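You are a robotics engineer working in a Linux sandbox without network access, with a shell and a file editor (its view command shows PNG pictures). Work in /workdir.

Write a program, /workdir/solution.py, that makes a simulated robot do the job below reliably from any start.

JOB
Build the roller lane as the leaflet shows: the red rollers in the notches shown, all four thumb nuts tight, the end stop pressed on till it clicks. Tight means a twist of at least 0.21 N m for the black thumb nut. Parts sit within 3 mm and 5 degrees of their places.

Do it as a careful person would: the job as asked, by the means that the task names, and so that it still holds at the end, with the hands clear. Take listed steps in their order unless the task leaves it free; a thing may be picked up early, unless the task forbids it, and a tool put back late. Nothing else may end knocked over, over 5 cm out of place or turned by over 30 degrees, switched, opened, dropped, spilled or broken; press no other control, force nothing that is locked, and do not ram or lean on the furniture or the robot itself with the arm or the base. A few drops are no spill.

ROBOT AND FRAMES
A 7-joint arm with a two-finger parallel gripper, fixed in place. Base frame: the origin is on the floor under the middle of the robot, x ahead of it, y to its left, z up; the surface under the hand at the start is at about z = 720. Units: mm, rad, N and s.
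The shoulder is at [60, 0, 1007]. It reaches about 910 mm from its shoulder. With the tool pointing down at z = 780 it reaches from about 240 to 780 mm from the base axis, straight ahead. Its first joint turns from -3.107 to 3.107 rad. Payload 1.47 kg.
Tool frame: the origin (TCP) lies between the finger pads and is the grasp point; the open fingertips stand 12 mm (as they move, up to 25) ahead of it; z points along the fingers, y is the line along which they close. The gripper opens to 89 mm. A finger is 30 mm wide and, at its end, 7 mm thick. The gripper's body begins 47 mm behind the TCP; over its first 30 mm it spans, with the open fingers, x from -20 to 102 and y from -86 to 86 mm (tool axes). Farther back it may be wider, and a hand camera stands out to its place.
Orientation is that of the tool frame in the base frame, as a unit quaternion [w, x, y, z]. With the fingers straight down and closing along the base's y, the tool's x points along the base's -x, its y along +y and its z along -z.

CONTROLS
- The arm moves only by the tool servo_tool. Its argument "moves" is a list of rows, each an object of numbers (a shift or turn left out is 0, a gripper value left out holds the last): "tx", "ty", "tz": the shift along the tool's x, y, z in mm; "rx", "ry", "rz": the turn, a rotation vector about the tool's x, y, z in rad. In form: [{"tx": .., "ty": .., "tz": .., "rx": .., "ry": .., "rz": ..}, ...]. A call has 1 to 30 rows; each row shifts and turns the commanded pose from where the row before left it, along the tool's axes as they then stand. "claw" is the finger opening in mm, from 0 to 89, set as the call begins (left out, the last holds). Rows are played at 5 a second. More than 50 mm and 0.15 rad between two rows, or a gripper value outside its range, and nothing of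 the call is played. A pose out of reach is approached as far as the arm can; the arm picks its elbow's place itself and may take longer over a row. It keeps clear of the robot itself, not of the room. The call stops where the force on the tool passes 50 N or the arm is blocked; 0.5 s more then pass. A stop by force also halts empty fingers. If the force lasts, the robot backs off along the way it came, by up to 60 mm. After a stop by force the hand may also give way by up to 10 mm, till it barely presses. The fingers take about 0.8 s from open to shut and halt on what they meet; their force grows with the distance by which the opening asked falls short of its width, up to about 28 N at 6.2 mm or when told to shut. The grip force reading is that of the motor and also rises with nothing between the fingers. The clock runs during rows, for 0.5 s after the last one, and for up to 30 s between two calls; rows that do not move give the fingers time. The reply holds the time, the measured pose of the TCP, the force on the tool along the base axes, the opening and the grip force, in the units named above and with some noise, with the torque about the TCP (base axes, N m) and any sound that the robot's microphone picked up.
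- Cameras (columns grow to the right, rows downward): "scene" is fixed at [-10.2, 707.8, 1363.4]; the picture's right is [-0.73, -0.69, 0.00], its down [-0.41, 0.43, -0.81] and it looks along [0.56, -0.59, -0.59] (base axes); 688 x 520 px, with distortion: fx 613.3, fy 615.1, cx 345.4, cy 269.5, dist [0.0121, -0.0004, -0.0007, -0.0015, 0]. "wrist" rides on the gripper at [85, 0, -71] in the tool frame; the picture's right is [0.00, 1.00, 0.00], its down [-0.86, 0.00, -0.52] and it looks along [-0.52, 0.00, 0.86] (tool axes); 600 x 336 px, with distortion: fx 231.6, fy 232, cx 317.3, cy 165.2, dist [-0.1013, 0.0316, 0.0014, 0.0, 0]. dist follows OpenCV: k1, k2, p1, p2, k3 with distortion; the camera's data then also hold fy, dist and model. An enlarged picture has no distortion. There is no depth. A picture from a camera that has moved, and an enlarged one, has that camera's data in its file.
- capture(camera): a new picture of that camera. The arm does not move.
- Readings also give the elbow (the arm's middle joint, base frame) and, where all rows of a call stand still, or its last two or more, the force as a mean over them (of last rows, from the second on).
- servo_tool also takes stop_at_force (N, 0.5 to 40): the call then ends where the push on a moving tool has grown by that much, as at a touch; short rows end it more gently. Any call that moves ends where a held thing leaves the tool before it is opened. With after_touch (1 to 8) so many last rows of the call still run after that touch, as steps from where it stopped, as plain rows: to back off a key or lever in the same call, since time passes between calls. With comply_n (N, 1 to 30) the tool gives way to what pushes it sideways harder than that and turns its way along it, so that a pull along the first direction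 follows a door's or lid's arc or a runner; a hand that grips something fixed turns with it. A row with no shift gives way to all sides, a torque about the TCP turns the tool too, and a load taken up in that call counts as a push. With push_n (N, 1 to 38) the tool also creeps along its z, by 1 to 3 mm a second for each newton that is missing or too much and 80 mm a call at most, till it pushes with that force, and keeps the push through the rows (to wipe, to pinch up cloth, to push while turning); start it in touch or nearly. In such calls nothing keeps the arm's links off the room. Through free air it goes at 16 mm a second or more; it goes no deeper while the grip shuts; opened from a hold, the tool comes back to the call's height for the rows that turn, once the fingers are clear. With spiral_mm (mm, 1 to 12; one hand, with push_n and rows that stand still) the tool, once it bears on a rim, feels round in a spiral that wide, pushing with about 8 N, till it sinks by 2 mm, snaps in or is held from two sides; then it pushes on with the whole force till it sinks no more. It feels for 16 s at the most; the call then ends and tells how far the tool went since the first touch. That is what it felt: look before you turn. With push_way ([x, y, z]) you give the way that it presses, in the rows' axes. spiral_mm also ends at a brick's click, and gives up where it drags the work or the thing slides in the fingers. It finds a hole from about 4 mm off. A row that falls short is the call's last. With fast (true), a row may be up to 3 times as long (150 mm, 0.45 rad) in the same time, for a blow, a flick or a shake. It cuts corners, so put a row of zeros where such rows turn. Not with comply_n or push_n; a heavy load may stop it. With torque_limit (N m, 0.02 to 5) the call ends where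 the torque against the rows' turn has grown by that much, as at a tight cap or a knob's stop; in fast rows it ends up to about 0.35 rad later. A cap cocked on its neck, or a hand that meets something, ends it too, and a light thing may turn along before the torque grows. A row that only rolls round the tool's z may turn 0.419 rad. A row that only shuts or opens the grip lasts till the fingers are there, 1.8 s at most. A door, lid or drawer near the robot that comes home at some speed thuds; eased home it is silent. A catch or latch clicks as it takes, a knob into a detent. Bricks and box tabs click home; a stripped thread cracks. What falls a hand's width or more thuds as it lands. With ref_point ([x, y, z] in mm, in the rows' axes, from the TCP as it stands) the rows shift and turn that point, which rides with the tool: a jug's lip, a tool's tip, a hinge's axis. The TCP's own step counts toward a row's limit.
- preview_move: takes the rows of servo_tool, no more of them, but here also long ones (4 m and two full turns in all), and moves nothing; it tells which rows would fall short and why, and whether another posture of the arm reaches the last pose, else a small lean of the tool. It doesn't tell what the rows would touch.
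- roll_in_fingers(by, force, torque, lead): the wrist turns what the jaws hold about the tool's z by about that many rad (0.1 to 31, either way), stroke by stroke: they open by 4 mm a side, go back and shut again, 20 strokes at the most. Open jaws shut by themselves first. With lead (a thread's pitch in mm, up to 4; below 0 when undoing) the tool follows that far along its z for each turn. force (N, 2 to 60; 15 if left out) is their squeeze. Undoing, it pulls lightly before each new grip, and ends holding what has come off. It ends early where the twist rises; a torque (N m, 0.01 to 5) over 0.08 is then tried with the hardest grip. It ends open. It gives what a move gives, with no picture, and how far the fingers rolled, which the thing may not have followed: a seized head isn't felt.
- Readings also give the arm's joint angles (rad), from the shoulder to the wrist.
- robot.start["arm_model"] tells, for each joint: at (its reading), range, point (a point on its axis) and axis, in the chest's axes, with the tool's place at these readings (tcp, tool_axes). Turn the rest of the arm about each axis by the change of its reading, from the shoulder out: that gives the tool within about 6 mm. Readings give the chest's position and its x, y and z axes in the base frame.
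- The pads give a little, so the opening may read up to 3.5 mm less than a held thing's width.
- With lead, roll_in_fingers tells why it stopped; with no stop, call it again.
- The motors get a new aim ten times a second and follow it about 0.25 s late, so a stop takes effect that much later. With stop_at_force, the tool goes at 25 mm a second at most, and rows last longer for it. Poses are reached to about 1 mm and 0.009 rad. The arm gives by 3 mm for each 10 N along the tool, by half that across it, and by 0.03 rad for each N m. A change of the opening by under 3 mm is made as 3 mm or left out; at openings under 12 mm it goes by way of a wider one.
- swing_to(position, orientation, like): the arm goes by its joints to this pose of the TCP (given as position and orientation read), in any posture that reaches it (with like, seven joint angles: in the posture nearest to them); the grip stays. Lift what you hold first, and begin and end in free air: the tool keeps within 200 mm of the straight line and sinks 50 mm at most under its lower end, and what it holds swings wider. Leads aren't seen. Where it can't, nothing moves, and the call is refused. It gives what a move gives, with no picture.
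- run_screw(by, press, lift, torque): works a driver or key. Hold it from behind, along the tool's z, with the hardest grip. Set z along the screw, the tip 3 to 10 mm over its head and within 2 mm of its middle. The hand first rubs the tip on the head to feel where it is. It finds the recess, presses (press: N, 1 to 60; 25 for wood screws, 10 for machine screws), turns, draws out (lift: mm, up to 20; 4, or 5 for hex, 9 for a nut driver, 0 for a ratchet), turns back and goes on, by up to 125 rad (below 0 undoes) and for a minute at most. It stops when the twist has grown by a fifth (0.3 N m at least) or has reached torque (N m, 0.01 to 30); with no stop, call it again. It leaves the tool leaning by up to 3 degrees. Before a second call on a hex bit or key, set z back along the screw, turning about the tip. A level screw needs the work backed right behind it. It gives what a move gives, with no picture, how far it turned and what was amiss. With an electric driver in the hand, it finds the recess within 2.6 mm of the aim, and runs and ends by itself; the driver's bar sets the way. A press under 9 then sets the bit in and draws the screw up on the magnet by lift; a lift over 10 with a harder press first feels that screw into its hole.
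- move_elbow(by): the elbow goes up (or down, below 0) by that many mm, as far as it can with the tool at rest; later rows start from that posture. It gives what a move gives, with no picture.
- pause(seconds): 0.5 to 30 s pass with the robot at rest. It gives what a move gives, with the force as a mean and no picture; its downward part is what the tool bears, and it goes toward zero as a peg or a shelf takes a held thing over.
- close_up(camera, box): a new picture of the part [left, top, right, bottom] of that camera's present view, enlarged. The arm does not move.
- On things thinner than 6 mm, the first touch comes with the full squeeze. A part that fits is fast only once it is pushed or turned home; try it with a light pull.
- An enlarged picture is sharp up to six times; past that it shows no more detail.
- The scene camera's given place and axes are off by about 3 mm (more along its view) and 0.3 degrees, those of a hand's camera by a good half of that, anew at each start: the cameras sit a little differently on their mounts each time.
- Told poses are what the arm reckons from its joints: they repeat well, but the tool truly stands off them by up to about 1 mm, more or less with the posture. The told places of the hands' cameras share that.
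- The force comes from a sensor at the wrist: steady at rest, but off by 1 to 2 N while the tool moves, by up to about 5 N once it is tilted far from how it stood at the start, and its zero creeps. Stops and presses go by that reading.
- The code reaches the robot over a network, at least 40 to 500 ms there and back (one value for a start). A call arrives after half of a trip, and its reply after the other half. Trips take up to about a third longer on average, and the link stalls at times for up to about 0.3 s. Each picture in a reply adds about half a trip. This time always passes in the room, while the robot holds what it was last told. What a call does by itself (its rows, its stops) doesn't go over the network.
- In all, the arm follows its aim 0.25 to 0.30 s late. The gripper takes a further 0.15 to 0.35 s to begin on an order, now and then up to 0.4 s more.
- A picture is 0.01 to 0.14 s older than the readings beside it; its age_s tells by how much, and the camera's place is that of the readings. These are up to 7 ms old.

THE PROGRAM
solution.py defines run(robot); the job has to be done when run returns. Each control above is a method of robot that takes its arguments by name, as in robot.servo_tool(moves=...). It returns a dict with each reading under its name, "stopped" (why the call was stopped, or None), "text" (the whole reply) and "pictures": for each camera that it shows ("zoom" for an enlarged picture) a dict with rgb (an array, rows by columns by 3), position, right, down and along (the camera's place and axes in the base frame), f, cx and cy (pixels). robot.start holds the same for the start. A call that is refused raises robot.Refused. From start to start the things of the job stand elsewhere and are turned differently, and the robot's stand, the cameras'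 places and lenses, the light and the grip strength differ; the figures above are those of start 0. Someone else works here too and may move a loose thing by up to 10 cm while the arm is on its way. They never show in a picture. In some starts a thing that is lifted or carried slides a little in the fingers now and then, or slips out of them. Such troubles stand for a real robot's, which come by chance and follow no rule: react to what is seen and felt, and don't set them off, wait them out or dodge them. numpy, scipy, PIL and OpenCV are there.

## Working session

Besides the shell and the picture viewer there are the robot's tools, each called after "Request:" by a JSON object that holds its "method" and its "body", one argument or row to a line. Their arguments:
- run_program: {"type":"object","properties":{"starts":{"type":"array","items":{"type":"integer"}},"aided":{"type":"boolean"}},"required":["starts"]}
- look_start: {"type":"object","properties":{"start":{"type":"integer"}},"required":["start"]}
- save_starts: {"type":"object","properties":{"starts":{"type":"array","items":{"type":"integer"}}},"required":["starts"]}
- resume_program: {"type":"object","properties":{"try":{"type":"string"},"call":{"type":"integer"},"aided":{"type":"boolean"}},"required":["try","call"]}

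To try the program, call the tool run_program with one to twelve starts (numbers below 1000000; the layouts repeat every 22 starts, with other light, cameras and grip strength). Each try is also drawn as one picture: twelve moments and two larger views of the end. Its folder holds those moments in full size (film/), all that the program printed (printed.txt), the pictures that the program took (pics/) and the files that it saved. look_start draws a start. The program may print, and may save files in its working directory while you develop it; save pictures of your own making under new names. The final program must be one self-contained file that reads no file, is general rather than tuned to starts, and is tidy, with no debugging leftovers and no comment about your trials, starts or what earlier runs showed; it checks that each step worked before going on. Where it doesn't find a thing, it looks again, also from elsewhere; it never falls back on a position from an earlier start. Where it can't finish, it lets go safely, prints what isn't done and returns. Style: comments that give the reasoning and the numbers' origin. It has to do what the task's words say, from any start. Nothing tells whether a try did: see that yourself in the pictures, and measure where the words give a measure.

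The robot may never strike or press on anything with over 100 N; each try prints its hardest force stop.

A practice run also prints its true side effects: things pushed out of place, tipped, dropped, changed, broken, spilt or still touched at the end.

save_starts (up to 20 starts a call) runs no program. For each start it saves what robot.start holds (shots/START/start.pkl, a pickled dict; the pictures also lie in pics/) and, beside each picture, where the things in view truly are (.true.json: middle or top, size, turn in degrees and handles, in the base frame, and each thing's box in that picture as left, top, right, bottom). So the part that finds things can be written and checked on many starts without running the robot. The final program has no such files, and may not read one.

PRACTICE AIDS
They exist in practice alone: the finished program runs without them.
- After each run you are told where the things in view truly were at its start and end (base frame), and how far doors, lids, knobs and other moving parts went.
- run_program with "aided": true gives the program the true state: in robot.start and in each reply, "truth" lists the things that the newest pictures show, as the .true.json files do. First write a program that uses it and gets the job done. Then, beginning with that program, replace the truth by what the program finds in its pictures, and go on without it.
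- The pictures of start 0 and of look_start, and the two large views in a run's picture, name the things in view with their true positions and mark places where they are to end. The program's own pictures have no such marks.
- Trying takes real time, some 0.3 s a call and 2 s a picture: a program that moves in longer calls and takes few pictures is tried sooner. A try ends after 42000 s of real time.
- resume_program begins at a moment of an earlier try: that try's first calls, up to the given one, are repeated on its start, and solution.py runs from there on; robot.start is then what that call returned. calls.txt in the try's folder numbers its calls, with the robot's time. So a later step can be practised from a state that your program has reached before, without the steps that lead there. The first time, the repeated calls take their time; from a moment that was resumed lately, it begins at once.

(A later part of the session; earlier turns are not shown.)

```bash
cd /workdir && sed -n 331,800p src/70_build.py
```

```text
        seen = self.seen_on_seat(kind, seat, views)
        if not seen:
            raise Setback('it does not sit in its place')
        self.lane.built.append(seen.at(inverse(self.lane.pose) @ seen.pose))

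    def tighten(self, seat):
        """Screws down the nut that sits on the stud over a seat."""
        arm, stud = self.arm, carry(self.lane.pose, seat[:3, 3])
        # The fingertips level with the head's lower edge, so that they stay clear of the guide.
        height = THREAD + NUT_HEAD[0] + tip_reach(28)
        tool = pose(stud + UP * height, tool_axes(np.pi + heading(stud)))
        self.travel(raised(tool, 30), 42)
        arm.settle(raised(tool, 16), 0.4)
        if arm.feel(tool, 5.0) > 3:
            raise Setback('the fingers met something')
        tight = False
        for _ in range(8):      # a call rolls about 17 rad, and the thread takes 38
            # The nut is tight once a fresh grip meets the twist at once, or slips just short of it.
            reply = arm.roll(1.0 if tight else 31.0, TIGHT)
            slip = re.search(r'about ([\d.]+) N m', str(reply['stopped']))
            again, tight = tight, 'torque' in str(reply['stopped']) or bool(slip and float(slip[1]) > 0.8 * TIGHT)
            if tight and again and abs(reply['fingers rolled']) < 0.5:
                return arm.move(raised(arm.aim, APPROACH), step=20.0)
        raise Setback('it does not come tight')

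    def press(self, seat):
        """Presses the end stop home with the shut fingers."""
        arm = self.arm
        top = carry(self.lane.pose @ seat, (0, 0, HALF['stop'][2]))
        tool = pose(top + UP * tip_reach(0), tool_axes(self.yaw_along(self.lane.pose[:3, 0])))
        if not arm.snapped:
            self.travel(raised(tool, 35), SHUT)
            arm.move(raised(tool, 14), step=12.0)
            zero = arm.load()[0]
            if arm.feel(raised(tool, -8), 3.0) > 3:
                arm.bear_down(zero, 43.0)       # a push fit takes up to 35 N; the arm stops at 50
            arm.move(raised(arm.aim, APPROACH), step=20.0)
        if not arm.snapped:
            raise Setback('it does not click')

    def slide(self, roller, shift):
        """Shifts a seated roller along its axis. The fingertips go just past its widest."""
        arm, width = self.arm, 2 * HALF[roller.kind][1]
        tool = pose(roller.middle + UP * (tip_reach(width) - 1),
                    tool_axes(self.yaw_along(roller.pose[:3, 0])))
        self.travel(raised(tool, 40), width + 6)
        arm.settle(raised(tool, 20), 0.6)
        if arm.feel(tool, 4.0) > 3:
            raise Setback('the fingers met something')
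        arm.grip(0)
        arm.move(shifted(arm.aim, shift * roller.pose[:3, 0]))
        self.let_go(width + 6)

    def centre_rollers(self):
        """Slides back the rollers that have crept along their axes as the nuts shook the plate."""
        self.measure_lane()
        yaw = self.yaw_along(self.lane.pose[:3, 0])
        for notches in (NOTCHES[:3], NOTCHES[3:7], NOTCHES[7:]):
            seats = [Part('white', self.lane.pose @ roller_seat(x)) for x in notches]
            frame = np.vstack([seat.corners(6) for seat in seats])
            for limit in (1.2, 1.5, 2.0, 2.5):      # the task allows 3 mm
                view = self.look(frame.mean(axis=0), 220, yaw, off=0.25, points=frame)
                seen = [fit([view], seat, (4, 1, 0.5, 1e-4, 0.003, 0.01), (5, 3, 2, 1, 1))
                        for seat in seats]
                if min(roller.quality for roller in seen) < 0.7 * SURE['white']:
                    raise Setback('a roller is not to be seen in its notch')
                shifts = [(seat.middle - roller.middle) @ seat.pose[:3, 0]
                          for seat, roller in zip(seats, seen)]
                if np.abs(shifts).max() < limit:
                    break
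                for roller, shift in zip(seen, shifts):
                    if abs(shift) >= limit:
                        self.slide(roller, shift)
            else:
                raise Setback('a roller stays off centre')

    def install(self, kind, seat):
        loose_seat = raised(seat, THREAD) if kind == 'nut' else seat
        seated = self.at_seat and self.seen_on_seat(kind, seat, self.close_views(Part(kind, self.lane.pose @ seat)),
                                                    play=12.0 * (kind in ('nut', 'stop')))
        if seated:                  # it went in at an earlier attempt
            self.loose = [part for part in self.loose if seated.gap_to(part.middle) > 8]
        else:
            self.at_seat = False
            self.fetch(kind, loose_seat)
            self.insert(loose_seat)
        if kind == 'nut':
            self.tighten(seat)
        elif kind == 'stop':
            self.press(seat)
        self.confirm(kind, seat)
        self.at_seat = False

    def empty_hand(self):
        """Lays a held part back where it was or on a free spot, and raises the hand."""
        arm = self.arm
        arm.follow(arm.path(arm.aim, raised(arm.aim, max(0.0, SAFE - self.lowest(arm.aim))), 12.0))
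        if self.held and arm.holding:
            places = [self.origin] + next(self.free_places(self.held, UP), [])
            # If it has slid so deep into the fingers that they meet the table first, it drops a little.
            for drop in (0, 5, 12):
                goals = [raised(place, drop) for place in places]
                if plan_release(arm, self.room(), self.held, self.width, goals, arm.aim):
                    break
            self.set_down(goals)
        self.held = None
        self.straighten()

    def recover(self):
        """After a setback: empties the hand and looks at everything anew."""
        self.empty_hand()
        self.measure_lane()
        self.survey()

    def prepare(self):
        """Finds the plate and the parts, and reads the leaflet. Gives its steps as (kind, seat)."""
        self.find_lane()
        views = self.overlook()
        reds = self.read_leaflet(views)
        self.calibrate()
        self.mat = fit(views, Part('mat', self.lane.pose @ pose((0, MAT_Y, -PLATE))),
                       slides(8, 0.02), (8, 5, 3, 2))
        self.survey(views)
        rail, guide, nut = 2 * HALF['rail'][2], 2 * HALF['guide'][2], 2 * HALF['nut'][2]
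        sides = (-STUD_Y, STUD_Y)
        notches = reds + [notch for notch in range(len(NOTCHES)) if notch not in reds]
        return ([('rail', pose((0, y, rail / 2))) for y in sides]
                + [('red' if notch in reds else 'white', roller_seat(NOTCHES[notch])) for notch in notches]
                + [('guide', pose((0, y, rail + guide / 2))) for y in sides]
                + [('nut', pose((x, y, rail + guide + nut / 2))) for x, y in STUDS]
                + [('stop', pose((TAB_X, 0, HALF['stop'][2])))])

    def persist(self, name, action, recover=None):
        """Tries an action until it works, and gives its result. Raises GivenUp if it never does."""
        for attempt in range(ATTEMPTS):
            try:
                if attempt and recover:
                    recover()
                return action()
            except (Setback, self.arm.robot.Refused) as setback:
                print('%s: %s' % (name, setback))
        raise GivenUp(name)


def run(robot):
    builder = Builder(robot)
    steps = []
    try:
        steps = builder.persist('getting ready', builder.prepare)
        while steps:
            kind, seat = steps[0]
            if kind == 'stop':      # it will leave the fingers no room at the first roller
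                builder.persist('centring the rollers', builder.centre_rollers, builder.recover)
            builder.persist(NAMES[kind], lambda: builder.install(kind, seat), builder.recover)
            steps.pop(0)
        print('The lane is built.')
    except GivenUp as step:
        print('Gave up at: %s. Not built: %s.'
              % (step, ', '.join(NAMES[kind] for kind, _ in steps) or 'anything'))
    try:
        builder.persist('clearing the hand', builder.empty_hand)
    except GivenUp:
        print('The hand could not be drawn clear.')
```

```bash
cd /workdir && cat src/20_view.py
```

```text
# ---------------------------------------------------------------------------------------------
# Pictures
# ---------------------------------------------------------------------------------------------
def told_pose(picture):
    """A picture's camera as told: x to the right, y down, z along the view."""
    axes = np.array([picture['right'], picture['down'], picture['along']], float).T
    return pose(picture['position'], Rotation.from_matrix(axes).as_matrix())


class Camera:
    """What stays the same in all pictures of one camera: its mounting error and colour cast."""

    def __init__(self, picture):
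        self.lens = picture
        self.error = np.eye(4)
        # The brightest greyish pixels are the white table; they give the white balance.
        pixels = cv2.blur(picture['rgb'].astype(np.float32), (5, 5)).reshape(-1, 3)
        low, high = pixels.min(axis=1), pixels.max(axis=1)
        grey = pixels[(low > 0.75 * high) & (high < 250)]
        white = np.median(grey[grey.sum(axis=1) >= np.percentile(grey.sum(axis=1), 70)], axis=0)
        self.gains = (200.0 / white).astype(np.float32)


class View:
    """One picture, with the means to go between its pixels and the base frame."""

    def __init__(self, picture, camera, tool=None, opening=None):
        self.camera, self.tool = camera, tool
        self.told = told_pose(picture)
        self.image = picture['rgb'].astype(np.float32) * camera.gains
        self.size = np.array(self.image.shape[1::-1])
        self.focal = np.array([picture['f'], picture.get('fy', picture['f'])])
        self.centre = np.array([picture['cx'], picture['cy']])
        self.distortion = np.array(picture.get('dist', np.zeros(5)), float)
        self.smoothed = {}
        self.free = np.ones(self.image.shape[:2], np.uint8)
        for corners in hand_boxes(round(opening))[1][:18] if tool is not None else ():
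            self.hide(carry(tool, corners))             # the fingers and the body

    def hide(self, corners):
        """Leaves out of account what lies behind a convex thing."""
        ends = np.array(list(itertools.combinations(corners, 2)))
        pixels, depth = self.project(np.vstack(np.linspace(ends[:, 0], ends[:, 1], 12)))
        if (depth > 10).any():
            hull = cv2.convexHull(np.clip(pixels[depth > 10], -9999, 9999).astype(np.int32))
            cv2.fillConvexPoly(self.free, hull, 0)

    @property
    def pose(self):
        return self.told @ self.camera.error

    @property
    def eye(self):
        return self.pose[:3, 3]

    def project(self, points):
        """The pixels and depths of points, by OpenCV's lens model."""
        local = carry(inverse(self.pose), points)
        depth = local[..., 2]
        x, y = np.moveaxis(np.clip(local[..., :2] / np.maximum(depth, 1)[..., None], -9, 9), -1, 0)
        k1, k2, p1, p2, k3 = self.distortion
        square = np.minimum(x * x + y * y, 4.0)     # the model holds only within the picture
        gain = 1 + square * (k1 + square * (k2 + square * k3))
        bent = np.stack([x * gain + 2 * p1 * x * y + p2 * (square + 2 * x * x),
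                         y * gain + 2 * p2 * x * y + p1 * (square + 2 * y * y)], axis=-1)
        return bent * self.focal + self.centre, depth

    def rays(self, pixels):
        plain = ((np.asarray(pixels, float) - self.centre) / self.focal).reshape(-1, 1, 2)
        plain = cv2.undistortPoints(plain, np.eye(3), self.distortion)[:, 0]
        return unit(np.c_[plain, np.ones(len(plain))] @ self.pose[:3, :3].T)

    def at_height(self, point, height):
        """Where the line of sight through a point reaches another height."""
        sight = point - self.eye
        return self.eye + sight * (height - self.eye[2]) / sight[2]

    def shows(self, points, margin=2):
        pixels, depth = self.project(points)
        inside = ((pixels >= margin) & (pixels <= self.size - 1 - margin)).all(axis=-1)
        u, v = np.moveaxis(np.clip(pixels, 0, self.size - 1).astype(int), -1, 0)
        return inside & (depth > 10) & (self.free[v, u] > 0)

    def sample(self, pixels, blur=0.7):
        """The colours at pixels, from the picture smoothed by about `blur` pixels."""
        level = max(0, int(round(2 * np.log2(blur / 0.7))))
        if level not in self.smoothed:
            self.smoothed[level] = cv2.GaussianBlur(self.image, (0, 0), 0.7 * 2 ** (level / 2))
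        grid = pixels.astype(np.float32).reshape(len(pixels), -1, 2)
        colours = cv2.remap(self.smoothed[level], grid, None, cv2.INTER_LINEAR,
                            borderMode=cv2.BORDER_REPLICATE)
        return colours.reshape(pixels.shape[:-1] + (3,))

    def colours(self, points):
        """The colours at those of the points that show."""
        points = points[self.shows(points)]
        return self.sample(self.project(points)[0]) if len(points) else np.zeros((0, 3))

    def find_edges(self, points, tangents, reach):
        """Looks up to `reach` mm to both sides of outline points for the picture's edge.

        Gives for each point the edge's offset in pixels, its contrast, how the offset changes
        as the point moves (pixels per mm along the base axes), and the reach in pixels."""
        pixels, depth = self.project(points)
        along = unit(self.project(points + 0.2 * tangents)[0] - pixels)
        across = along[:, ::-1] * (1, -1)
        span = max(2.0, reach * self.focal[0] / np.median(depth))
        blur = max(0.7, span / 7)
        step = max(0.5, blur / 2)
        offsets = step * np.arange(-int(span / step) - 3, int(span / step) + 4)
        grid = (pixels[:, None, None] + offsets[:, None, None] * across[:, None, None]
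                + (np.arange(-2, 3) * max(1.0, blur))[:, None] * along[:, None, None])
        profile = self.sample(grid, blur).mean(axis=2)
        slope = np.linalg.norm(profile[:, 4:] - profile[:, :-4], axis=2)
        contrast = slope / (np.linalg.norm(profile, axis=2).mean(axis=1, keepdims=True) + 50)
        before, here, after = contrast[:, :-2], contrast[:, 1:-1], contrast[:, 2:]
        offsets = offsets[3:-3]
        # Of several edges, prefer the near one unless it is much the weaker.
        merit = np.sqrt(here) * ((here >= before) & (here > after)) * np.exp(-(offsets / span) ** 2)
        best = np.arange(len(points)), merit.argmax(axis=1)
        bend = np.minimum(before[best] - 2 * here[best] + after[best], -1e-9)
        offset = offsets[best[1]] + step * np.clip((before[best] - after[best]) / (2 * bend), -1, 1)
        change = np.stack([((self.project(points + 0.1 * axis)[0] - pixels) * across).sum(axis=1)
                           for axis in np.eye(3)], axis=1) / 0.1
        return offset, here[best] * (merit[best] > 0), change, span


# ---------------------------------------------------------------------------------------------
# Outlines: the edges of a thing that show from an eye point, in the thing's own frame.
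# A stroke is an array of rows (point, tangent).
# ---------------------------------------------------------------------------------------------
def line(a, b, spacing=4.0):
    a, b = np.array(a, float), np.array(b, float)
    count = max(2, int(np.linalg.norm(b - a) / spacing))
    points = a + np.outer((np.arange(count) + 1) / (count + 1), b - a)
    return np.c_[points, np.tile(unit(b - a), (count, 1))]


def polygon(corners, z, spacing=4.0):
    return [line((*a, z), (*b, z), spacing) for a, b in zip(corners, corners[1:] + corners[:1])]


def rectangle(x, y, half_x, half_y):
    return [(x + i * half_x, y + j * half_y) for i, j in ((1, 1), (-1, 1), (-1, -1), (1, -1))]


def ring(x, y, z, radius, count):
    angles = np.arange(count) * 2 * np.pi / count
    cos, sin, zero = np.cos(angles), np.sin(angles), np.zeros(count)
    return np.c_[x + radius * cos, y + radius * sin, z + zero, -sin, cos, zero]


def cylinder(eye, radius, low, high, count, spacing):
    """The two flanks of a cylinder about z, and what shows of its two rims."""
    aside = np.arccos(min(1.0, radius / max(np.hypot(*eye[:2]), 1e-6)))
    strokes = [line((radius * np.cos(a), radius * np.sin(a), low),
                    (radius * np.cos(a), radius * np.sin(a), high), spacing)
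               for a in (heading(eye) - aside, heading(eye) + aside) if aside > 0]
    for z, faces_eye in ((low, eye[2] < low), (high, eye[2] > high)):
        rim = ring(0, 0, z, radius, count)
        strokes.append(rim[faces_eye | (rim[:, :2] @ eye[:2] > radius ** 2)])
    return strokes


def bar_outline(part, eye):
    """The face that lies uppermost: it alone stands out in any light."""
    length, width, top = HALF[part.kind]
    _, sideways, upward = part.pose[2, :3]
    notches = NOTCHES if part.kind == 'rail' and upward > -0.7 else []
    if abs(sideways) > 0.7:
        notch = NOTCH + [(-x, z) for x, z in NOTCH[::-1]]
        corners = rectangle(0, 0, length, top)
        corners[1:1] = [(at + x, z) for at in notches for x, z in notch]
        return np.vstack(polygon(corners, np.sign(sideways) * width))[:, [0, 2, 1, 3, 5, 4]]
    top *= np.sign(upward)
    strokes = [ring(x, 0, top, HOLE, 16) for x in (-STUD_X, STUD_X)]
    ends = [length] + [x + side * NOTCH[0][0] for x in notches for side in (1, -1)] + [-length]
    for a, b in zip(ends[::2], ends[1::2]):
        strokes += polygon(rectangle((a + b) / 2, 0, (a - b) / 2, width), top)
    return np.vstack(strokes)


def roller_outline(part, eye):
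    eye = eye[[1, 2, 0]]            # drawn about z, then turned to lie along x
    length, radius, _ = HALF[part.kind]
    strokes = cylinder(eye, radius, -SLEEVE, SLEEVE, 28, 4.0)
    for end in (-1, 1):
        pin = np.vstack(cylinder(eye, PIN, *sorted((end * (SLEEVE + 2), end * length)), 8, 3.0))
        if end * eye[2] > SLEEVE:
            strokes.append(pin)
        else:                       # of the far pin, only what the sleeve does not hide
            share = (end * SLEEVE - pin[:, 2]) / (eye[2] - pin[:, 2])
            passing = pin[:, :2] + share[:, None] * (eye[:2] - pin[:, :2])
            strokes.append(pin[np.linalg.norm(passing, axis=1) > radius + 1])
    return np.vstack(strokes)[:, [2, 0, 1, 5, 3, 4]]


def nut_outline(part, eye):
    # The knurl's mean radius is 13.8. A chamfer of 1 mm leads in to the head's face, whose crisp
    # rim stands for the knurl's edge on the near side. Both faces of the head look alike.
    middle, half = np.mean(NUT_HEAD), np.ptp(NUT_HEAD) / 2
    side = np.sign(eye[2] - middle)
    height = abs(eye[2] - middle)
    flanks = np.vstack(cylinder(np.r_[eye[:2], height], 13.8, -half, half - 1, 36, 2.5))
    face = ring(0, 0, half, 13.05, 36)
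    near = [(points[:, :2] @ eye[:2] > 150) & (height > half) for points in (flanks, face)]
    head = np.vstack([flanks[~(near[0] & (flanks[:, 2] == half - 1))], face[near[1]]])
    strokes = [head * (1, 1, side, 1, 1, 1) + (0, 0, middle, 0, 0, 0)]
    if abs(eye[2]) > 0.3 * np.linalg.norm(eye):         # the hole
        strokes.append(ring(0, 0, side * HALF['nut'][2], 3.25, 20))
    if eye[2] < NUT_HEAD[0]:                            # the near edge of the collar underneath
        collar = ring(0, 0, -HALF['nut'][2], COLLAR, 20)
        strokes.append(collar[collar[:, :2] @ eye[:2] > 0])
    return np.vstack(strokes)


def stop_outline(part, eye):
    half, strokes = np.array(HALF['stop']), []
    for axis, i, j in itertools.product(range(3), (-1, 1), (-1, 1)):
        signs = np.roll((0, i, j), axis)
        if (signs * eye > half).any():      # a face at this edge shows
            reach = np.eye(3)[axis] * half
            strokes.append(line(signs * half - reach, signs * half + reach))
    return np.vstack(strokes)


def flat_outline(part, eye):
    corners = {'arrow': ARROW, 'mat': rectangle(0, 0, *MAT_HALF), 'panel': rectangle(0, 0, *PANEL_HALF)}
    return np.vstack(polygon(corners[part.kind], 0, 2.0 if part.kind == 'arrow' else 4.0))


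OUTLINES = {'rail': bar_outline, 'guide': bar_outline, 'white': roller_outline,
            'red': roller_outline, 'nut': nut_outline, 'stop': stop_outline,
            'arrow': flat_outline, 'mat': flat_outline, 'panel': flat_outline}


class Lane(Part):
    """The plate, and the parts that are built onto it with their poses in its frame."""

    def __init__(self, where):
        super().__init__('lane', where)
        self.built = []
        self.bare = False           # whether to leave the parts out of the outline

    def parts(self):
        return [part.at(self.pose @ part.pose) for part in self.built]

    def outline(self, eye):
        """What shows of the rim, the arrow, the studs' tops and the parts."""
        strokes = [(None, np.vstack(polygon(rectangle(0, 0, *PLATE_HALF), 0) + polygon(ARROW, 0, 2.0)))]
        for part in [] if self.bare else self.built:
            own = part.outline(carry(inverse(part.pose), eye))
            strokes.append((part, np.c_[carry(part.pose, own[:, :3]), own[:, 3:] @ part.pose[:3, :3].T]))
        shown = [ring(x, y, STUD_TOP, 2.05, 40) for x, y in STUDS]      # within their chamfers
        for owner, stroke in strokes:
            for part in self.built:
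                if part is not owner:
                    stroke = stroke[~part.hides(stroke[:, :3], eye)]
            shown.append(stroke)
        return np.vstack(shown)

    def surface(self):
        studs = [tube_points(3, 0, STUD_TOP) + (x, y, 0) for x, y in STUDS]
        tab = box_points(-np.array(TAB_HALF), np.array(TAB_HALF), 4.0) + (TAB_X, 0, TAB_HALF[2])
        return carry(self.pose, np.vstack(studs + [tab] + [part.surface() for part in self.built]))


# ---------------------------------------------------------------------------------------------
# Fitting outlines to pictures
# ---------------------------------------------------------------------------------------------
FAINT = 0.035       # the least contrast that is an edge; grain stays under about 0.02


def edges_of(view, part, reach):
    """The outline's points that show in a view, and what View.find_edges gives for them."""
    outline = part.outline(carry(inverse(part.pose), view.eye))
    points, tangents = carry(part.pose, outline[:, :3]), outline[:, 3:] @ part.pose[:3, :3].T
    shown = view.shows(points, 4)
    if shown.sum() < 6:
        return None
    return (points[shown],) + view.find_edges(points[shown], tangents[shown], reach)


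def support(views, part):
    """The share of an outline that lies on an edge of the views, to 0.7 mm or a pixel."""
    found = filter(None, (edges_of(view, part, 1.5) for view in views))
    hits = [(np.abs(offset) < span / 2) & (contrast > FAINT) for _, offset, contrast, _, span in found]
    return float(np.concatenate(hits).mean()) if hits else 0.0


def fit(views, start, slack, reaches, camera=None):
    """Moves the part `start` so that its outline lies on the edges in the views.

    `slack` is how far off it may be: three shifts and three turns in its own axes. Each of
    `reaches` is one round, which looks that far for edges. With `camera`, that camera's
    mounting error is estimated along with the pose."""
    part = start.at(start.pose)
    mount_slack = (3, 3, 3, 0.006, 0.006, 0.006) if camera else ()     # twice what the task tells
    stiffness = 1 / np.square(np.r_[slack, mount_slack])
    for reach in reaches:
        rows, offsets, weights, spans = [], [], [], []
        for view in views:
            found = edges_of(view, part, reach)
            if found is None:
                continue
            points, offset, contrast, change, span = found
            # How the offsets answer to shifts and turns of the thing and, opposite, of the camera.
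            columns = [sign * answer @ frame[:3, :3]
                       for sign, frame in ((1, part.pose), (-1, view.pose))[:2 if camera else 1]
                       for answer in (change, np.cross(points - frame[:3, 3], change))]
            rows.append(np.hstack(columns))
            offsets.append(offset)
            # Neighbouring points err alike, so a view counts as 12 of them at the most.
            weights.append(np.clip(contrast / FAINT / 2 - 0.3, 0, 1) * min(1, 12 / len(offset)))
            spans.append(np.full(len(offset), span))
        if not rows:
            break
        rows, offsets, weights, spans = map(np.concatenate, (rows, offsets, weights, spans))
        moved = [inverse(start.pose) @ part.pose] + ([camera.error] if camera else [])
        strain = np.concatenate([np.r_[m[:3, 3], turn_vector(m[:3, :3])] for m in moved])
        step = np.zeros(len(stiffness))
        for share in (1.0, 0.5, 0.3, 0.2):          # Cauchy weights that narrow step by step
            scale = np.maximum(0.5, share * spans)
            weight = weights / (1 + ((offsets - rows @ step) / scale) ** 2) / scale ** 2
            step = np.linalg.solve(rows.T @ (rows * weight[:, None]) + np.diag(stiffness),
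                                   rows.T @ (weight * offsets) - stiffness * strain)
        part.pose = part.pose @ pose(step[:3], turn(step[3:6]))
        if camera:
            camera.error = camera.error @ pose(step[6:9], turn(step[9:]))
    part.quality = support(views, part)
    return part


def slides(shift, yaw):
    """The slack of a thing that stays level at its height."""
    return shift, shift, 0.01, 1e-5, 1e-5, yaw


def best_fit(views, starts, slack, reaches):
    # A bar's plain faces also fit where its top with the holes shows, so they have to fit better.
    return max((fit(views, start, slack, reaches) for start in starts),
               key=lambda part: part.quality - 0.1 * part.fallen)
```

```bash
cd /workdir && cat src/30_find.py src/35_leaflet.py; cat dev_log.py dev_chaos.py; ls runs | tail -20
```

```text
# ---------------------------------------------------------------------------------------------
# Finding things: colour on a level plan proposes places, and the outline's fit confirms them
# ---------------------------------------------------------------------------------------------
def ramp(value, low, high):
    return np.clip((value - low) / (high - low), 0, 1)


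def likeness(kind, colours):
    """How much colours look like a thing's, from 0 to 1, whatever the lighting.

    The bounds lie well outside the spread of the log ratios measured on each thing."""
    red, green, blue = np.moveaxis(np.log(np.maximum(colours, 0) + 8), -1, 0)
    reddish, yellowish = red - green, green - blue
    if kind == 'plate':
        return ramp(np.minimum(-reddish, yellowish), -0.01, 0.04) * ramp(yellowish, 0.5, 0.35)
    if kind == 'red':
        return ramp(reddish, 0.4, 0.7) * ramp(yellowish, 0.45, 0.25)
    if kind == 'stop':
        return (ramp(reddish, 0.2, 0.4) * ramp(yellowish - 0.3 * reddish, 0, 0.1)
                * ramp(2 * reddish - yellowish, 0, 0.2))
    if kind == 'guide':
        return ramp(yellowish, 0.35, 0.65) * ramp(reddish, 0.5, 0.35)
    grey = ramp(np.abs(reddish), 0.3, 0.15) * ramp(np.abs(yellowish), 0.3, 0.15)
    if kind == 'nut':
        return grey * ramp(green, np.log(170), np.log(30))
    bright = grey * ramp(green, np.log(40), np.log(280))
    if kind == 'white':     # a little warmer than the table, which is as bright
        return bright * (0.8 + 0.2 * ramp(red - blue, -0.04, 0.04))
    return bright


def plan(views, area, height, cell):
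    """The views laid out as one level plan: its points and colours, NaN where nothing shows.

    Each cell comes from the view that sees it most steeply. Past 55 degrees from straight
    down, upright things are stretched beyond recognition."""
    x, y = np.meshgrid(*(np.arange(low, high, cell) for low, high in area))
    points = np.dstack([x, y, np.full_like(x, height)])
    colours, steepest = np.full(points.shape, np.nan), np.full(x.shape, np.cos(np.radians(55)))
    for view in views:
        steep = unit(view.eye - points)[..., 2]
        take = view.shows(points) & (steep > steepest)
        blur = max(0.7, 0.3 * cell * view.focal[0] / (view.eye[2] - height))
        colours[take] = view.sample(view.project(points)[0], blur)[take]
        steepest[take] = steep[take]
    return points, colours


def across_rectangle(inner, outer, along, ends):
    """Pairs of points, one inside and one outside, across the sides and ends of a rectangle."""
    return ([((x, side * inner[1]), (x, side * outer[1])) for x in along for side in (1, -1)]
            + [((side * inner[0], y), (side * outer[0], y)) for y in ends for side in (1, -1)])


def across_circle(inner, outer):
    return list(zip(ring(0, 0, 0, inner, 12)[:, :2], ring(0, 0, 0, outer, 12)[:, :2]))


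ROLLER_PAIRS = across_rectangle((52, 2), (66, 14), np.linspace(-48, 48, 7), (-6, 0, 6))
BAR_PAIRS = across_rectangle((215, 2), (228, 14), NOTCHES[1:] + 19, (-3, 0, 3)) + [
    ((side * x, 0), (side * STUD_X, 0)) for side in (1, -1) for x in (190, 196, 214)]
NOTCH_PAIRS = [((x + side * 14, 0), (x, 0)) for x in NOTCHES for side in (1, -1)]
# A stencil has the height of a thing's widest part over the table, the plan's cell, the step
# between angles in degrees, the contrast that is half a vote, and the pairs of points.
STENCILS = {
    'plate': [(12, 6.0, 4, 0.2, across_rectangle((208, 66), (240, 97), np.linspace(-180, 180, 9), (-50, -30, 30, 50)))],
    'white': [(17, 3.0, 6, 0.025, ROLLER_PAIRS)],
    'red': [(17, 3.0, 6, 0.2, ROLLER_PAIRS)],
    'guide': [(21, 3.0, 1.2, 0.2, BAR_PAIRS)],
    'rail': [(34, 3.0, 1.2, 0.04, BAR_PAIRS + NOTCH_PAIRS),     # upright, and fallen over
             (24, 3.0, 1.2, 0.04, across_rectangle((214, 4), (228, 19), NOTCHES[1:] + 19, range(-6, 7, 2)))],
    'nut': [(16, 2.0, 180, 0.06, across_circle(9, 22) + across_circle(5, 26))],
    'stop': [(30, 4.0, 180, 0.2, across_circle(9, 60))]}


def proposals(views, area, kind, stencil):
    """The poses at which most of a stencil's pairs have a kind's colour inside, best first."""
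    height, cell, step, half_vote, pairs = stencil
    points, colours = plan(views, area, TABLE + height, cell)
    border = int(np.abs(pairs).max() * 1.1 / cell) + 2
    cue = np.pad(likeness(kind, colours).astype(np.float32) / half_vote, border, constant_values=np.nan)
    rows, columns = points.shape[:2]
    angles, answers = np.radians(np.arange(0, 180, step)), []
    for angle in angles:
        answer = np.zeros((rows, columns), np.float32)
        for pair in np.rint(np.array(pairs) @ turn(0, 0, angle)[:2, :2].T / cell).astype(int) + border:
            inner, outer = (cue[v:v + rows, u:u + columns] for u, v in pair)
            # Bare metal may also look darker than the table. What does not show counts as 0.
            contrast = np.fmax(np.fmax(inner - outer, (outer - inner) * 0.5 * (kind == 'rail')), 0)
            answer += contrast / (contrast + 1)
        answers.append(answer / len(pairs))
    answer, angle = np.max(answers, axis=0), angles[np.argmax(answers, axis=0)]
    smooth = answer + ndimage.gaussian_filter(answer, 1.0)      # puts a plateau's peak in its middle
    peaks = (smooth == ndimage.maximum_filter(smooth, int(22 / cell) | 1)) & (answer > 0.45)
    return [pose(points[peak], turn(0, 0, angle[peak]))
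            for peak in sorted(zip(*np.nonzero(peaks)), key=lambda peak: -smooth[peak])]


def find_plate(view):
    """The bare plate's arrow, in a green rectangle of the right size; None if there is none."""
    starts = [Part('arrow', place @ turned(0, 0, flip)) for flip in (0, np.pi)
              for place in proposals([view], ((150, 950), (-650, 650)), 'plate', *STENCILS['plate'])[:3]]
    if starts:
        arrow = best_fit([view], starts, (20, 20, 2, 0.002, 0.002, 0.05), (8, 6, 4, 3, 2))
        return arrow if arrow.quality > 0.85 else None      # the wrong way round it gets 0.75
    return None


def has_colour(views, part):
    """Whether most of a part's body has its colour."""
    half = np.array(HALF[part.kind])
    extent = np.array({'nut': (6, 6, 0), 'stop': half / 2}.get(part.kind, (0.88 * half[0] if part.kind in BARS else 45, 0, 0)))
    top = np.round(part.pose[2, :3]) * half if part.kind in BARS else UP * 3 * (part.kind == 'nut')
    points = carry(part.pose, box_points(-extent, extent, 12) + top)
    colours = np.vstack([view.colours(points) for view in views])
    least = {'nut': 0.2, 'rail': 0.25}.get(part.kind, 0.4)
    return len(colours) > 0 and np.mean(likeness(part.kind, colours) > least) > 0.6


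def ways_to_lie(part):
    """Poses round a roughly known one from which to fit a part, so that one fit ends right."""
    if part.kind == 'stop':         # on its foot, its broad face or its narrow side
        foot = part.middle * (1, 1, 0) + UP * part.corners()[:, 2].min()
        poses = [pose(foot + UP * HALF['stop'][up], turn(0, 0, yaw) @ turn_onto(np.eye(3)[up], UP))
                 for up in range(3) for yaw in np.radians(np.arange(0, 180, 30))]
    elif part.kind == 'nut':        # on its collar, tipped onto its rim, on its side or on its head
        tips = [(0, 0)] + [(0.7, way) for way in range(0, 360, 60)]
        tips += [(np.pi / 2, way) for way in range(0, 360, 45)] + [(np.pi, 0)]
        head = pose((0, 0, np.mean(NUT_HEAD)))      # what was seen of it is mostly its head
        poses = [pose((part.pose @ head)[:3, 3], turn(0, 0, np.radians(way)) @ turn(tip, 0, 0))
                 @ inverse(head) for tip, way in tips]
    elif part.kind in ROLLERS:
        poses = [part.pose @ turned(0, 0, yaw) for yaw in (-0.07, 0.07)]
    else:                           # on any of a bar's faces, with the uppermost where it was seen
        half = HALF[part.kind]
        top = part.middle + UP * (np.abs(part.pose[2, 1:3]) @ half[1:])
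        level = turn_onto(np.array([1.0, 0, 0]), part.pose[:3, 0] * np.copysign(1, part.pose[0, 0]))
        level = level @ turn(np.arctan2(-level[2, 1], level[2, 2]), 0, 0)
        poses = [pose(top - UP * half[2 - quarter % 2], level @ turn(quarter * np.pi / 2, 0, 0))
                 for quarter in range(4 if part.kind == 'rail' else 2)]
        if part.kind == 'rail':     # it looks much the same one notch farther along
            poses += [part.pose @ pose((along, 0, 0)) for along in (-76, -38, 38, 76)]
    return [part] + [part.at(where) for where in poses]


# How far a rough pose may be off: three shifts and three turns in the part's axes.
ROUGH = {'rail': (8, 5, 3, 0.02, 0.01, 0.03), 'guide': (8, 5, 3, 0.02, 0.01, 0.03),
         'white': (8, 5, 4, 1e-4, 0.12, 0.1), 'red': (8, 5, 4, 1e-4, 0.12, 0.1),
         'nut': (5, 5, 5, 0.4, 0.4, 1e-4), 'stop': (20, 20, 20, 0.3, 0.3, 0.3)}

# The least quality of a part seen from afar. Flat faces show nearly all of their outline; the
# shaded flanks of round things fade into the mat or the table.
LIKELY = {'rail': 0.8, 'guide': 0.75, 'stop': 0.72, 'white': 0.42, 'red': 0.42, 'nut': 0.45}


def part_at(views, kind, place, lane, found):
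    """The part of a kind at a proposed place, at its best fit; None if it is no new part."""
    spot = place[:3, 3]
    near = sorted((view for view in views if view.shows(spot[None], 8)[0]),
                  key=lambda view: -unit(view.eye - spot)[2])[:3]
    # A part that fell onto the lane lies higher, by up to the guides' tops.
    on_lane = (np.abs(carry(inverse(lane.pose), spot))[:2] < np.add(PLATE_HALF, 20)).all()
    feet = TABLE + MAT + np.array((6, 22, 38, 50) if on_lane else (-1,))
    if kind == 'rail':      # on its side, its top lies lower
        feet = np.r_[feet, feet[0] - 12]
    starts = [Part(kind, pose(view.at_height(spot, foot + HALF[kind][2] * (2 if kind in BARS else 1))
                              - UP * HALF[kind][2] * (kind in BARS), place[:3, :3]))
              for view in near[:1] for foot in feet]
    if not starts or not has_colour(near[:1], starts[0]) or is_known(starts, found + lane.parts()):
        return None
    if kind != 'nut':       # its tilt takes a closer look
        starts = [other for start in starts for other in ways_to_lie(start)]
    part = best_fit(near, starts, ROUGH[kind], (18, 13) * (kind == 'stop') + (9, 6, 4, 3, 2))
    if part.fallen:
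        part = best_fit(near, ways_to_lie(part), ROUGH[kind], (6, 4, 3, 2))
    if not has_colour(near, part) or is_known([part], found + lane.parts()):
        part.quality = 0.0
    return part


def find_parts(views, area, wanted, lane):
    """The loose parts that show in an area, the surest first. `wanted` counts them by kind."""
    found = []
    for kind, count in wanted.items():
        for stencil in STENCILS[kind]:
            if sum(part.kind == kind and part.quality > 0.92 for part in found) >= count:
                break
            parts = filter(None, (part_at(views, kind, place, lane, found)
                                  for place in proposals(views, area, kind, stencil)))
            for part in itertools.islice(parts, 4 * KIT[kind] + (4 if kind in BARS else 16)):
                if part.quality > LIKELY[kind]:
                    found.append(part)
    return sorted(found, key=lambda part: -part.quality)


def is_known(guesses, parts):
    """Whether a guess lies within a known part, or is that part itself a little off."""
    return any(part.gap_to(guess.middle) < (3 if part.kind == guess.kind else 0)
               for part in parts for guess in guesses)


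# ---------------------------------------------------------------------------------------------
# The leaflet
# ---------------------------------------------------------------------------------------------
def dark_quadrilaterals(view):
    """The poses that the leaflet's drawing "from above" would have at each dark four-sided patch."""
    shade = cv2.GaussianBlur(view.image.min(axis=2), (0, 0), 0.7)
    paper = ndimage.grey_closing(shade, size=int(view.focal[0] / 8))
    patches = cv2.findContours((shade < 0.62 * paper).astype(np.uint8), cv2.RETR_EXTERNAL,
                               cv2.CHAIN_APPROX_NONE)[0]
    drawn = np.c_[rectangle(0, 0, *PANEL_HALF), np.zeros(4)]
    for patch in sorted(patches, key=cv2.contourArea, reverse=True)[:12]:
        rays = view.rays(patch[:, 0]) @ view.pose[:3, :3]
        hull = cv2.convexHull((rays[:, :2] / rays[:, 2:] * 1000).astype(np.float32))
        corners = cv2.approxPolyDP(hull, 0.03 * cv2.arcLength(hull, True), True)[::-1, 0]
        for first in range(4) if len(corners) == 4 and cv2.contourArea(patch) > 1000 else ():
            _, tilt, shift = cv2.solvePnP(drawn, np.roll(corners, first, axis=0) / np.float64(1000),
                                            np.eye(3), None, flags=cv2.SOLVEPNP_SQPNP)
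            yield view.pose @ pose(shift[:, 0], turn(tilt))


def read_panel(view):
    """The red rollers' notches and the drawing's pose, or None if the view does not show them.

    The drawing has the lane's own proportions, so the colours are read at the lane's places."""
    for start in dark_quadrilaterals(view):
        panel = fit([view], Part('panel', start), (5, 5, 20, 0.2, 0.1, 0.05), (3, 2, 1, 1))

        def colours(xs, ys):
            spots = np.array([[(x, y, 0) for y in ys] for x in xs]) * PANEL_HALF[0] / PLATE_HALF[0]
            return view.sample(view.project(carry(panel.pose, spots))[0]).mean(axis=1)

        rollers, gaps = colours(NOTCHES, (-40, 40)), colours(NOTCHES[1:] + 19, (-40, 40))
        red = likeness('red', rollers) > 0.3
        white = rollers[:, 1] > 1.25 * np.median(gaps[:, 1])
        stop, no_stop = likeness('stop', colours((TAB_X, -TAB_X), (-10, 10)))
        if panel.quality > 0.6 and red.sum() == KIT['red'] and (red != white).all() and stop > no_stop + 0.3:
            upright = panel.pose @ turned(0, 0, np.pi * (panel.pose[2, 1] < 0))
            return np.nonzero(red)[0].tolist(), upright
    return None


# ---- development only ----
import pickle, time, traceback, sys
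np.set_printoptions(precision=2, suppress=True, linewidth=220)
LOG, TRACE, T0 = [], [], time.time()
CUR = {'arm': None, 'depth': 0, 'job': None}
def say(*a):
    arm = CUR['arm']
    TRACE.append('%6.1f %5.0f %s%s' % (arm.reply['clock'] if arm else 0, time.time() - T0, ' ' * CUR['depth'], ' '.join(str(x) for x in a)))
def pp(w):
    return '%s %s' % (w[:3, 3], 1000 * turn_vector(w[:3, :3]).round(4))
_vi = View.__init__
def _view_init(self, picture, camera, tool=None, opening=None):
    _vi(self, picture, camera, tool, opening)
    self.picture, self.opening_, self.index = picture, opening, None
View.__init__ = _view_init
_av = Arm.view
def _arm_view(self, points=None):
    v = _av(self, points)
    if v.index is None:
        v.index = len(LOG)
        pic = dict(v.picture); pic['rgb'] = cv2.imencode('.jpg', pic['rgb'], [cv2.IMWRITE_JPEG_QUALITY, 95, cv2.IMWRITE_JPEG_SAMPLING_FACTOR, cv2.IMWRITE_JPEG_SAMPLING_FACTOR_444])[1]
        f = sys._getframe(1); tags = []
        while f and len(tags) < 3:
            if f.f_code.co_name not in ('view', '_arm_view', '<listcomp>', '<lambda>', '<genexpr>', 'wrapped', 'look'): tags.append(f.f_code.co_name)
            f = f.f_back
        job = CUR['job']
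        LOG.append(dict(pic=pic, tool=v.tool, opening=v.opening_, error=self.camera.error.copy(), gains=self.camera.gains, tag='<'.join(tags), clock=self.reply['clock'], fits=[],
                        held=job and job.held and (job.held.kind, job.held.pose)))
    return v
Arm.view = _arm_view
def pack(p):
    return (p.kind, p.pose.copy(), p.quality, [(b.kind, b.pose) for b in getattr(p, 'built', [])])
def _wrap_fit(name):
    inner = globals()[name]
    def wrapped(views, start, *a, **k):
        r = inner(views, start, *a, **k)
        caller = sys._getframe(1).f_code.co_name
        if caller not in ('<genexpr>', 'refind_lane', 'find_parts', 'part_at', 'read_panel', 'find_plate'):
            s = start if name == 'fit' else start[0]
            d = inverse(s.pose) @ r.pose
            say('fit', caller, r.kind, 'views', [v.index for v in views], 'q %.2f' % r.quality, np.array([support([v], r) for v in views]), 'moved', d[:3, 3], (1000 * turn_vector(d[:3, :3])).round(1))
            for v in views:
                if v.index is not None: LOG[v.index]['fits'].append(pack(r) + (caller, s.pose))
        return r
    globals()[name] = wrapped
_wrap_fit('fit'); _wrap_fit('best_fit')
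def _wrap(cls, name, after=None):
    inner = getattr(cls, name)
    def wrapped(self, *a, **k):
        CUR['job'] = self
        if name in ('install', 'recover', 'centre_rollers'):
            self.in_recover = name == 'recover'; STATES[CALLS[0]] = freeze(self)
        say(name, *[x if isinstance(x, str) else '%s %s tilt %.2f q %.2f' % (x.kind, carry(inverse(self.lane.pose), x.middle), np.arccos(np.clip(x.pose[2, 2], -1, 1)), x.quality) if isinstance(x, Part) else x[:3, 3] if isinstance(x, np.ndarray) and x.shape == (4, 4) else '' for x in a], 'call', CALLS[0])
        CUR['depth'] += 1
        try:
            r = inner(self, *a, **k)
            if after: after(self, r)
            return r
        except Setback as e:
            if not hasattr(e, 'said'): e.said = True; say('!! SETBACK', e)
            raise
        finally: CUR['depth'] -= 1
    setattr(cls, name, wrapped)
def _loose(self, r):
    say('loose', '; '.join('%s %s %.2f' % (p.kind, carry(inverse(self.lane.pose), p.middle).round(), p.quality) for p in self.loose))
def _held(self, r):
    say('held', self.held.pose[:3, 3], 'x', self.held.pose[:3, 0].round(3), 'z', self.held.pose[:3, 2].round(3), 'open', self.arm.opening, 'lean', yaw_and_lean(self.arm.tool)[1], 'joints', np.array(self.arm.reply['joint angles']), 'model roll %.2f' % self.arm.posture(self.arm.tool).roll)
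for n, f in (('survey', _loose), ('calibrate', lambda s, r: say('lane', pp(s.lane.pose), 'cam', pp(s.arm.camera.error))), ('measure_lane', None), ('read_leaflet', lambda s, r: say(r))):
    _wrap(Workplace, n, f)
_wrap(Workplace, 'straighten'); _wrap(Workplace, 'refind_lane')
for n, f in (('install', None), ('inspect', None), ('pick', _held), ('measure_hold', _held), ('lower', lambda s, r: say('->', r)), ('tighten', None), ('press', None), ('recover', None), ('set_down', None), ('stopover', lambda s, r: say('->', len(r), r and (carry(inverse(s.lane.pose), r[0][:3, 3]), r[0][2, :3]))), ('drag_clear', None), ('tip_over', lambda s, r: say('->', r)), ('right_way_up', lambda s, r: say(r.pose[:3, 2])), ('confirm', None), ('centre_rollers', None), ('slide', None)):
    if hasattr(Builder, n): _wrap(Builder, n, f)
CALLS, JOINTS, STATES = [0], [], {}
def freeze(o):
    if isinstance(o, (Spy,)): return None
    if type(o).__name__ in ('Builder', 'Arm', 'Camera', 'Part', 'Lane'):
        d = dict(o.__dict__)
        if 'lens' in d: d['lens'] = dict(d['lens'], rgb=d['lens']['rgb'].shape)
        if 'reply' in d: d['reply'] = {k: v for k, v in d['reply'].items() if k in ('clock', 'joint angles', 'stopped')}
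        return {'__cls': type(o).__name__, 'd': {k: freeze(v) for k, v in d.items()}}
    if isinstance(o, (list, tuple)): return type(o)(freeze(v) for v in o)
    if isinstance(o, dict): return {k: freeze(v) for k, v in o.items()}
    if isinstance(o, np.ndarray): return {'__arr': o.tolist()}
    if isinstance(o, np.generic): return o.item()
    return o
def thaw(o):
    if isinstance(o, dict) and '__cls' in o:
        x = object.__new__(globals()[o['__cls']]); x.__dict__.update({k: thaw(v) for k, v in o['d'].items()})
        if hasattr(x, 'lens'): x.lens['rgb'] = np.zeros(x.lens['rgb'], np.uint8); x.gains = x.gains.astype(np.float32)
        return x
    if isinstance(o, dict) and '__arr' in o: return np.array(o['__arr'])
    if isinstance(o, (list, tuple)): return type(o)(thaw(v) for v in o)
    if isinstance(o, dict): return {k: thaw(v) for k, v in o.items()}
    return o
class Spy:
    def __init__(self, robot): self._r = robot; self.start = robot.start; self.Refused = robot.Refused
    def __getattr__(self, name):
        def call(**k):
            CALLS[0] += 1
            r = getattr(self._r, name)(**k)
            if 'joint angles' in r and name not in ('capture', 'close_up'):
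                JOINTS.append('%d %.1f %s %s %s j %s elbow %s' % (CALLS[0], r['clock'], name, r['position'], r['orientation'], r['joint angles'], r['elbow']))
            for l in r['text'].split('\n'):
                if 'short' in l or 'reach' in l: say('. SHORT', CALLS[0], l[:200], r.get('joint angles'))
            if name in ('roll_in_fingers', 'pause') or r.get('stopped') or 'stop_at_force' in k or 'push_n' in k or r.get('sound') or 'sound' in r['text'] or 'hear' in r['text']:
                extra = {x: r[x] for x in r if x not in KNOWN}
                say('.', name, {x: k[x] for x in k if x != 'moves'}, 'pos', r.get('position'), 'F', r.get('ft_force'), 'M', r.get('moment'), 'op', r.get('opening'), 'stopped:', r.get('stopped'), extra or '')
            return r
        return call
KNOWN = {'clock', 'position', 'orientation', 'ft_force', 'moment', 'opening', 'grasp_force', 'joint angles', 'elbow', 'chest position', 'chest axes', 'stopped', 'text', 'pictures', 'truth'}
_ai = Arm.__init__
def _arm_init(self, robot):
    _ai(self, robot); CUR['arm'] = self
Arm.__init__ = _arm_init
_as = Arm.settle
def _settle(self, goal, *a, **k):
    c = CALLS[0]; _as(self, goal, *a, **k)
    say('settle calls', CALLS[0] - c, 'miss', self.tool[:3, 3] - goal[:3, 3], (1000 * turn_vector(self.tool[:3, :3] @ goal[:3, :3].T)).round(1))
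Arm.settle = _settle
def save_log():
    pickle.dump(LOG, open('views.pkl', 'wb'))
    pickle.dump(STATES, open('states.pkl', 'wb'))
    open('joints.txt', 'w').write('\n'.join(JOINTS) + '\n')
    open('trace.txt', 'w').write('\n'.join(TRACE) + '\n')
_prepare = Builder.prepare
def _prep0(self):
    self.todo = _prepare(self); return self.todo
Builder.prepare = _prep0
_run = run
def run(robot):
    try:
        _run(Spy(robot))
    except Exception:
        say(traceback.format_exc()); print(traceback.format_exc()[-900:])
    finally:
        say('end'); print('calls', CALLS[0], 'real', int(time.time() - T0))
        save_log()

# ---- development only: forced drops ----
import random
PLAIN = [(-112.9, -718.1), (232.0, 894.2), (110.5, 488.3), (47.4, -634.0), (35.7, 510.3), (122.4, 641.0)]
CHANCE = {'rail': 0.6, 'guide': 0.6, 'white': 0.25, 'red': 0.25, 'nut': 0.5, 'stop': 0.7}
DROPPED = set()
_insert = Builder.insert
def _chaos_insert(self, seat):
    scene = self.arm.robot.start['pictures']['scene']['position']
    key = (self.held.kind, tuple(seat[:3, 3].round()))
    if not any(abs(scene[0] - x) + abs(scene[1] - y) < 0.3 for x, y in PLAIN) and key not in DROPPED:
        DROPPED.add(key)
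        rng = random.Random(str(key) + str(scene[0]))
        if rng.random() < CHANCE[self.held.kind]:
            arm = self.arm
            goal = raised(self.release_for([self.lane.pose @ seat])[0], ENTRY[self.held.kind] + 25)
            poses = arm.route(self.route_to(goal, None), 30.0)
            n = rng.randrange(1, max(2, len(poses) - 2))
            arm.follow(poses[:n], rest=0)
            say('!! CHAOS drop', self.held.kind, 'at', carry(inverse(self.lane.pose), arm.tool[:3, 3]))
            arm.follow(poses[n:n + 4] or poses[-1:], rest=2, claw=float(self.width + 10))
            arm.follow([arm.aim], rest=0, claw=0.0)
            arm.follow([arm.aim], rest=3)
    return _insert(self, seat)
Builder.insert = _chaos_insert
020_start7
020_start8
020_start9
021_start3
022_start22
023_start22
024_start22
025_start22
026_start10
026_start2
026_start22
026_start23
026_start26
026_start28
026_start29
026_start3
026_start33
026_start5
026_start8
026_start9
```

```bash
cd /workdir && cat tr.py show.py crop.py; grep -n "SETBACK\|CHAOS" runs/026_start23/trace.txt | cut -c1-160 | head -70
```

```text
"""compact trace: python3 tr.py dir [from_clock] [to_clock] [grep]"""
import sys,re
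d=sys.argv[1]; a=float(sys.argv[2]) if len(sys.argv)>2 else 0; b=float(sys.argv[3]) if len(sys.argv)>3 else 1e9
g=sys.argv[4] if len(sys.argv)>4 else None
for l in open(d+'/trace.txt'):
    m=re.match(r'\s*([\d.]+)\s+(\d+) (.*)',l)
    if not m: print(l.rstrip()); continue
    t=float(m[1])
    if not a<=t<=b: continue
    s=m[3]
    s=re.sub(r"\"joints allow a turn about the tool's z of\": \[[^\]]*\],? ?",'',s)
    s=re.sub(r"'stopped in row \d+': (\"[^\"]*\"|'[^']*')",'',s)
    s=s.replace("the force on the tool changed by as much as was asked; the commanded pose now lies on the row's line, as far along as the tool got",'touch').replace('stopped: None','').replace('{}','').replace('stopped: stopped in','').replace("servo_tool {'stop_at_force':",'feel{')
    s=re.sub(r'(?<=\S) +',' ',s).replace('[ ','[').replace(' ]',']')
    if g and not re.search(g,s): continue
    print('%.0f'%t,s[:330])
"""python3 show.py dir out cols scale idx... : views with their last fit"""
from off import *
def unpack(f):
    kind,p,q,built=f[:4]
    if kind=='lane':
        L=Lane(p); L.built=[Part(k,w) for k,w in built]; return L
    return Part(kind,p)
if __name__=='__main__':
    d,out,cols,scale=sys.argv[1],sys.argv[2],int(sys.argv[3]),float(sys.argv[4])
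    V,cam=load(d,use_error=True)
    ims=[]
    for a in sys.argv[5:]:
        plain=a.endswith('p'); i=int(a.rstrip('p')); v=V[i]
        fits=v.entry['fits']
        items=[] if plain else [unpack(f) for f in {f[0]:f for f in fits}.values()]
        im=draw(v,items,scale)
        cv2.putText(im,'%d %s'%(i,v.entry['tag'][:40]),(3,12),0,0.4,(0,255,0),1)
        ims.append(im)
    mont(ims,cols,'v/'+out+'.png')
"""python3 crop.py dir out cols half scale idx[:kind]... : crops around the fitted thing"""
from show import *
def crop(v, part, centre, half, scale, gamma=0.55, dots=True):
    c=v.project(centre[None])[0][0]; 
    im=(255*(np.clip(v.image,0,255)/255)**gamma).astype(np.uint8)
    M=np.array([[scale,0,scale*(half-c[0])],[0,scale,scale*(half-c[1])]],float)
    out=cv2.warpAffine(im,M,(int(2*half*scale),)*2,flags=cv2.INTER_CUBIC)
    if dots:
        o=part.outline(carry(inverse(part.pose),v.eye)); p=carry(part.pose,o[:,:3])
        for x,y in v.project(p)[0]:
            cv2.circle(out,(int(round(M[0,0]*x+M[0,2])),int(round(M[1,1]*y+M[1,2]))),1,(255,0,255),-1)
    return out
if __name__=='__main__':
    d,out,cols,half,scale=sys.argv[1],sys.argv[2],int(sys.argv[3]),float(sys.argv[4]),float(sys.argv[5])
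    V,cam=load(d,use_error=True); ims=[]
    for a in sys.argv[6:]:
        v=V[int(a.rstrip('p'))]; part=unpack(v.entry['fits'][-1]); c=part.middle
        if part.kind=='lane':
            S=carry(part.pose,np.c_[rectangle(0,0,STUD_X,STUD_Y),np.full(4,STUD_TOP)]); c=S[np.argmin(np.linalg.norm(S-v.eye,axis=1))]
        im=crop(v,part,c,half,scale,dots=not a.endswith('p')); cv2.putText(im,a,(3,12),0,0.4,(0,255,0),1); ims.append(im)
    mont(ims,cols,'v/'+out+'.png')
17: 105.5   287  !! CHAOS drop rail at [  1.03  40.81 116.47]
18: 108.8   290  !! SETBACK it slipped out of the fingers
50: 234.6   508  !! SETBACK none is to be seen
61: 313.5   614  !! SETBACK none is to be seen
149: 590.0  1048  !! CHAOS drop white at [249.22   3.8  104.67]
150: 593.2  1057  !! SETBACK it slipped out of the fingers
247: 877.2  1437  !! CHAOS drop white at [-208.99   60.37  105.55]
248: 880.4  1441  !! SETBACK it slipped out of the fingers
280:1015.8  1590  !! CHAOS drop white at [-208.18   76.7   106.55]
281:1019.3  1594  !! SETBACK it slipped out of the fingers
341:1186.0  1777  !! SETBACK it does not go in
362:1289.9  1877  !! CHAOS drop white at [-134.34  -27.64  107.48]
363:1292.9  1880  !! SETBACK it slipped out of the fingers
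382:1373.4  1956  !! SETBACK the arm fell short
404:1488.0  2067  !! SETBACK the arm fell short
426:1601.8  2184  !! SETBACK the arm fell short
448:1717.6  2307  !! SETBACK the arm fell short
470:1833.9  2427  !! SETBACK the arm fell short
548:2114.3  2824  !! CHAOS drop guide at [ -7.34 126.82 113.99]
549:2117.2  2828  !! SETBACK it slipped out of the fingers
640:2619.5  4032   !! SETBACK it does not come tight
661:2740.8  4327   !! SETBACK it does not come tight
717:3129.2  5125   !! SETBACK it does not come tight
745:3303.2  5442  !! CHAOS drop nut at [259.38 -58.57 105.77]
747:3306.5  5445  !! SETBACK it slipped out of the fingers
760:3360.3  5494  !! SETBACK none is to be seen
777:3427.7  5547  !! SETBACK none is to be seen
816:3671.6  6149   !! SETBACK it does not come tight
837:3777.4  6365   !! SETBACK it does not come tight
878:3983.1  6748  !! SETBACK a roller is not to be seen in its notch
906:4067.4  6827  !! SETBACK a roller is not to be seen in its notch
928:4130.9  6883  !! SETBACK a roller is not to be seen in its notch
957:4223.4  6967  !! SETBACK a roller is not to be seen in its notch
979:4287.4  7022  !! SETBACK a roller is not to be seen in its notch
1001:4350.1  7077  !! SETBACK a roller is not to be seen in its notch
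1023:4412.3  7130  !! SETBACK a roller is not to be seen in its notch
1045:4475.2  7187  !! SETBACK a roller is not to be seen in its notch
```

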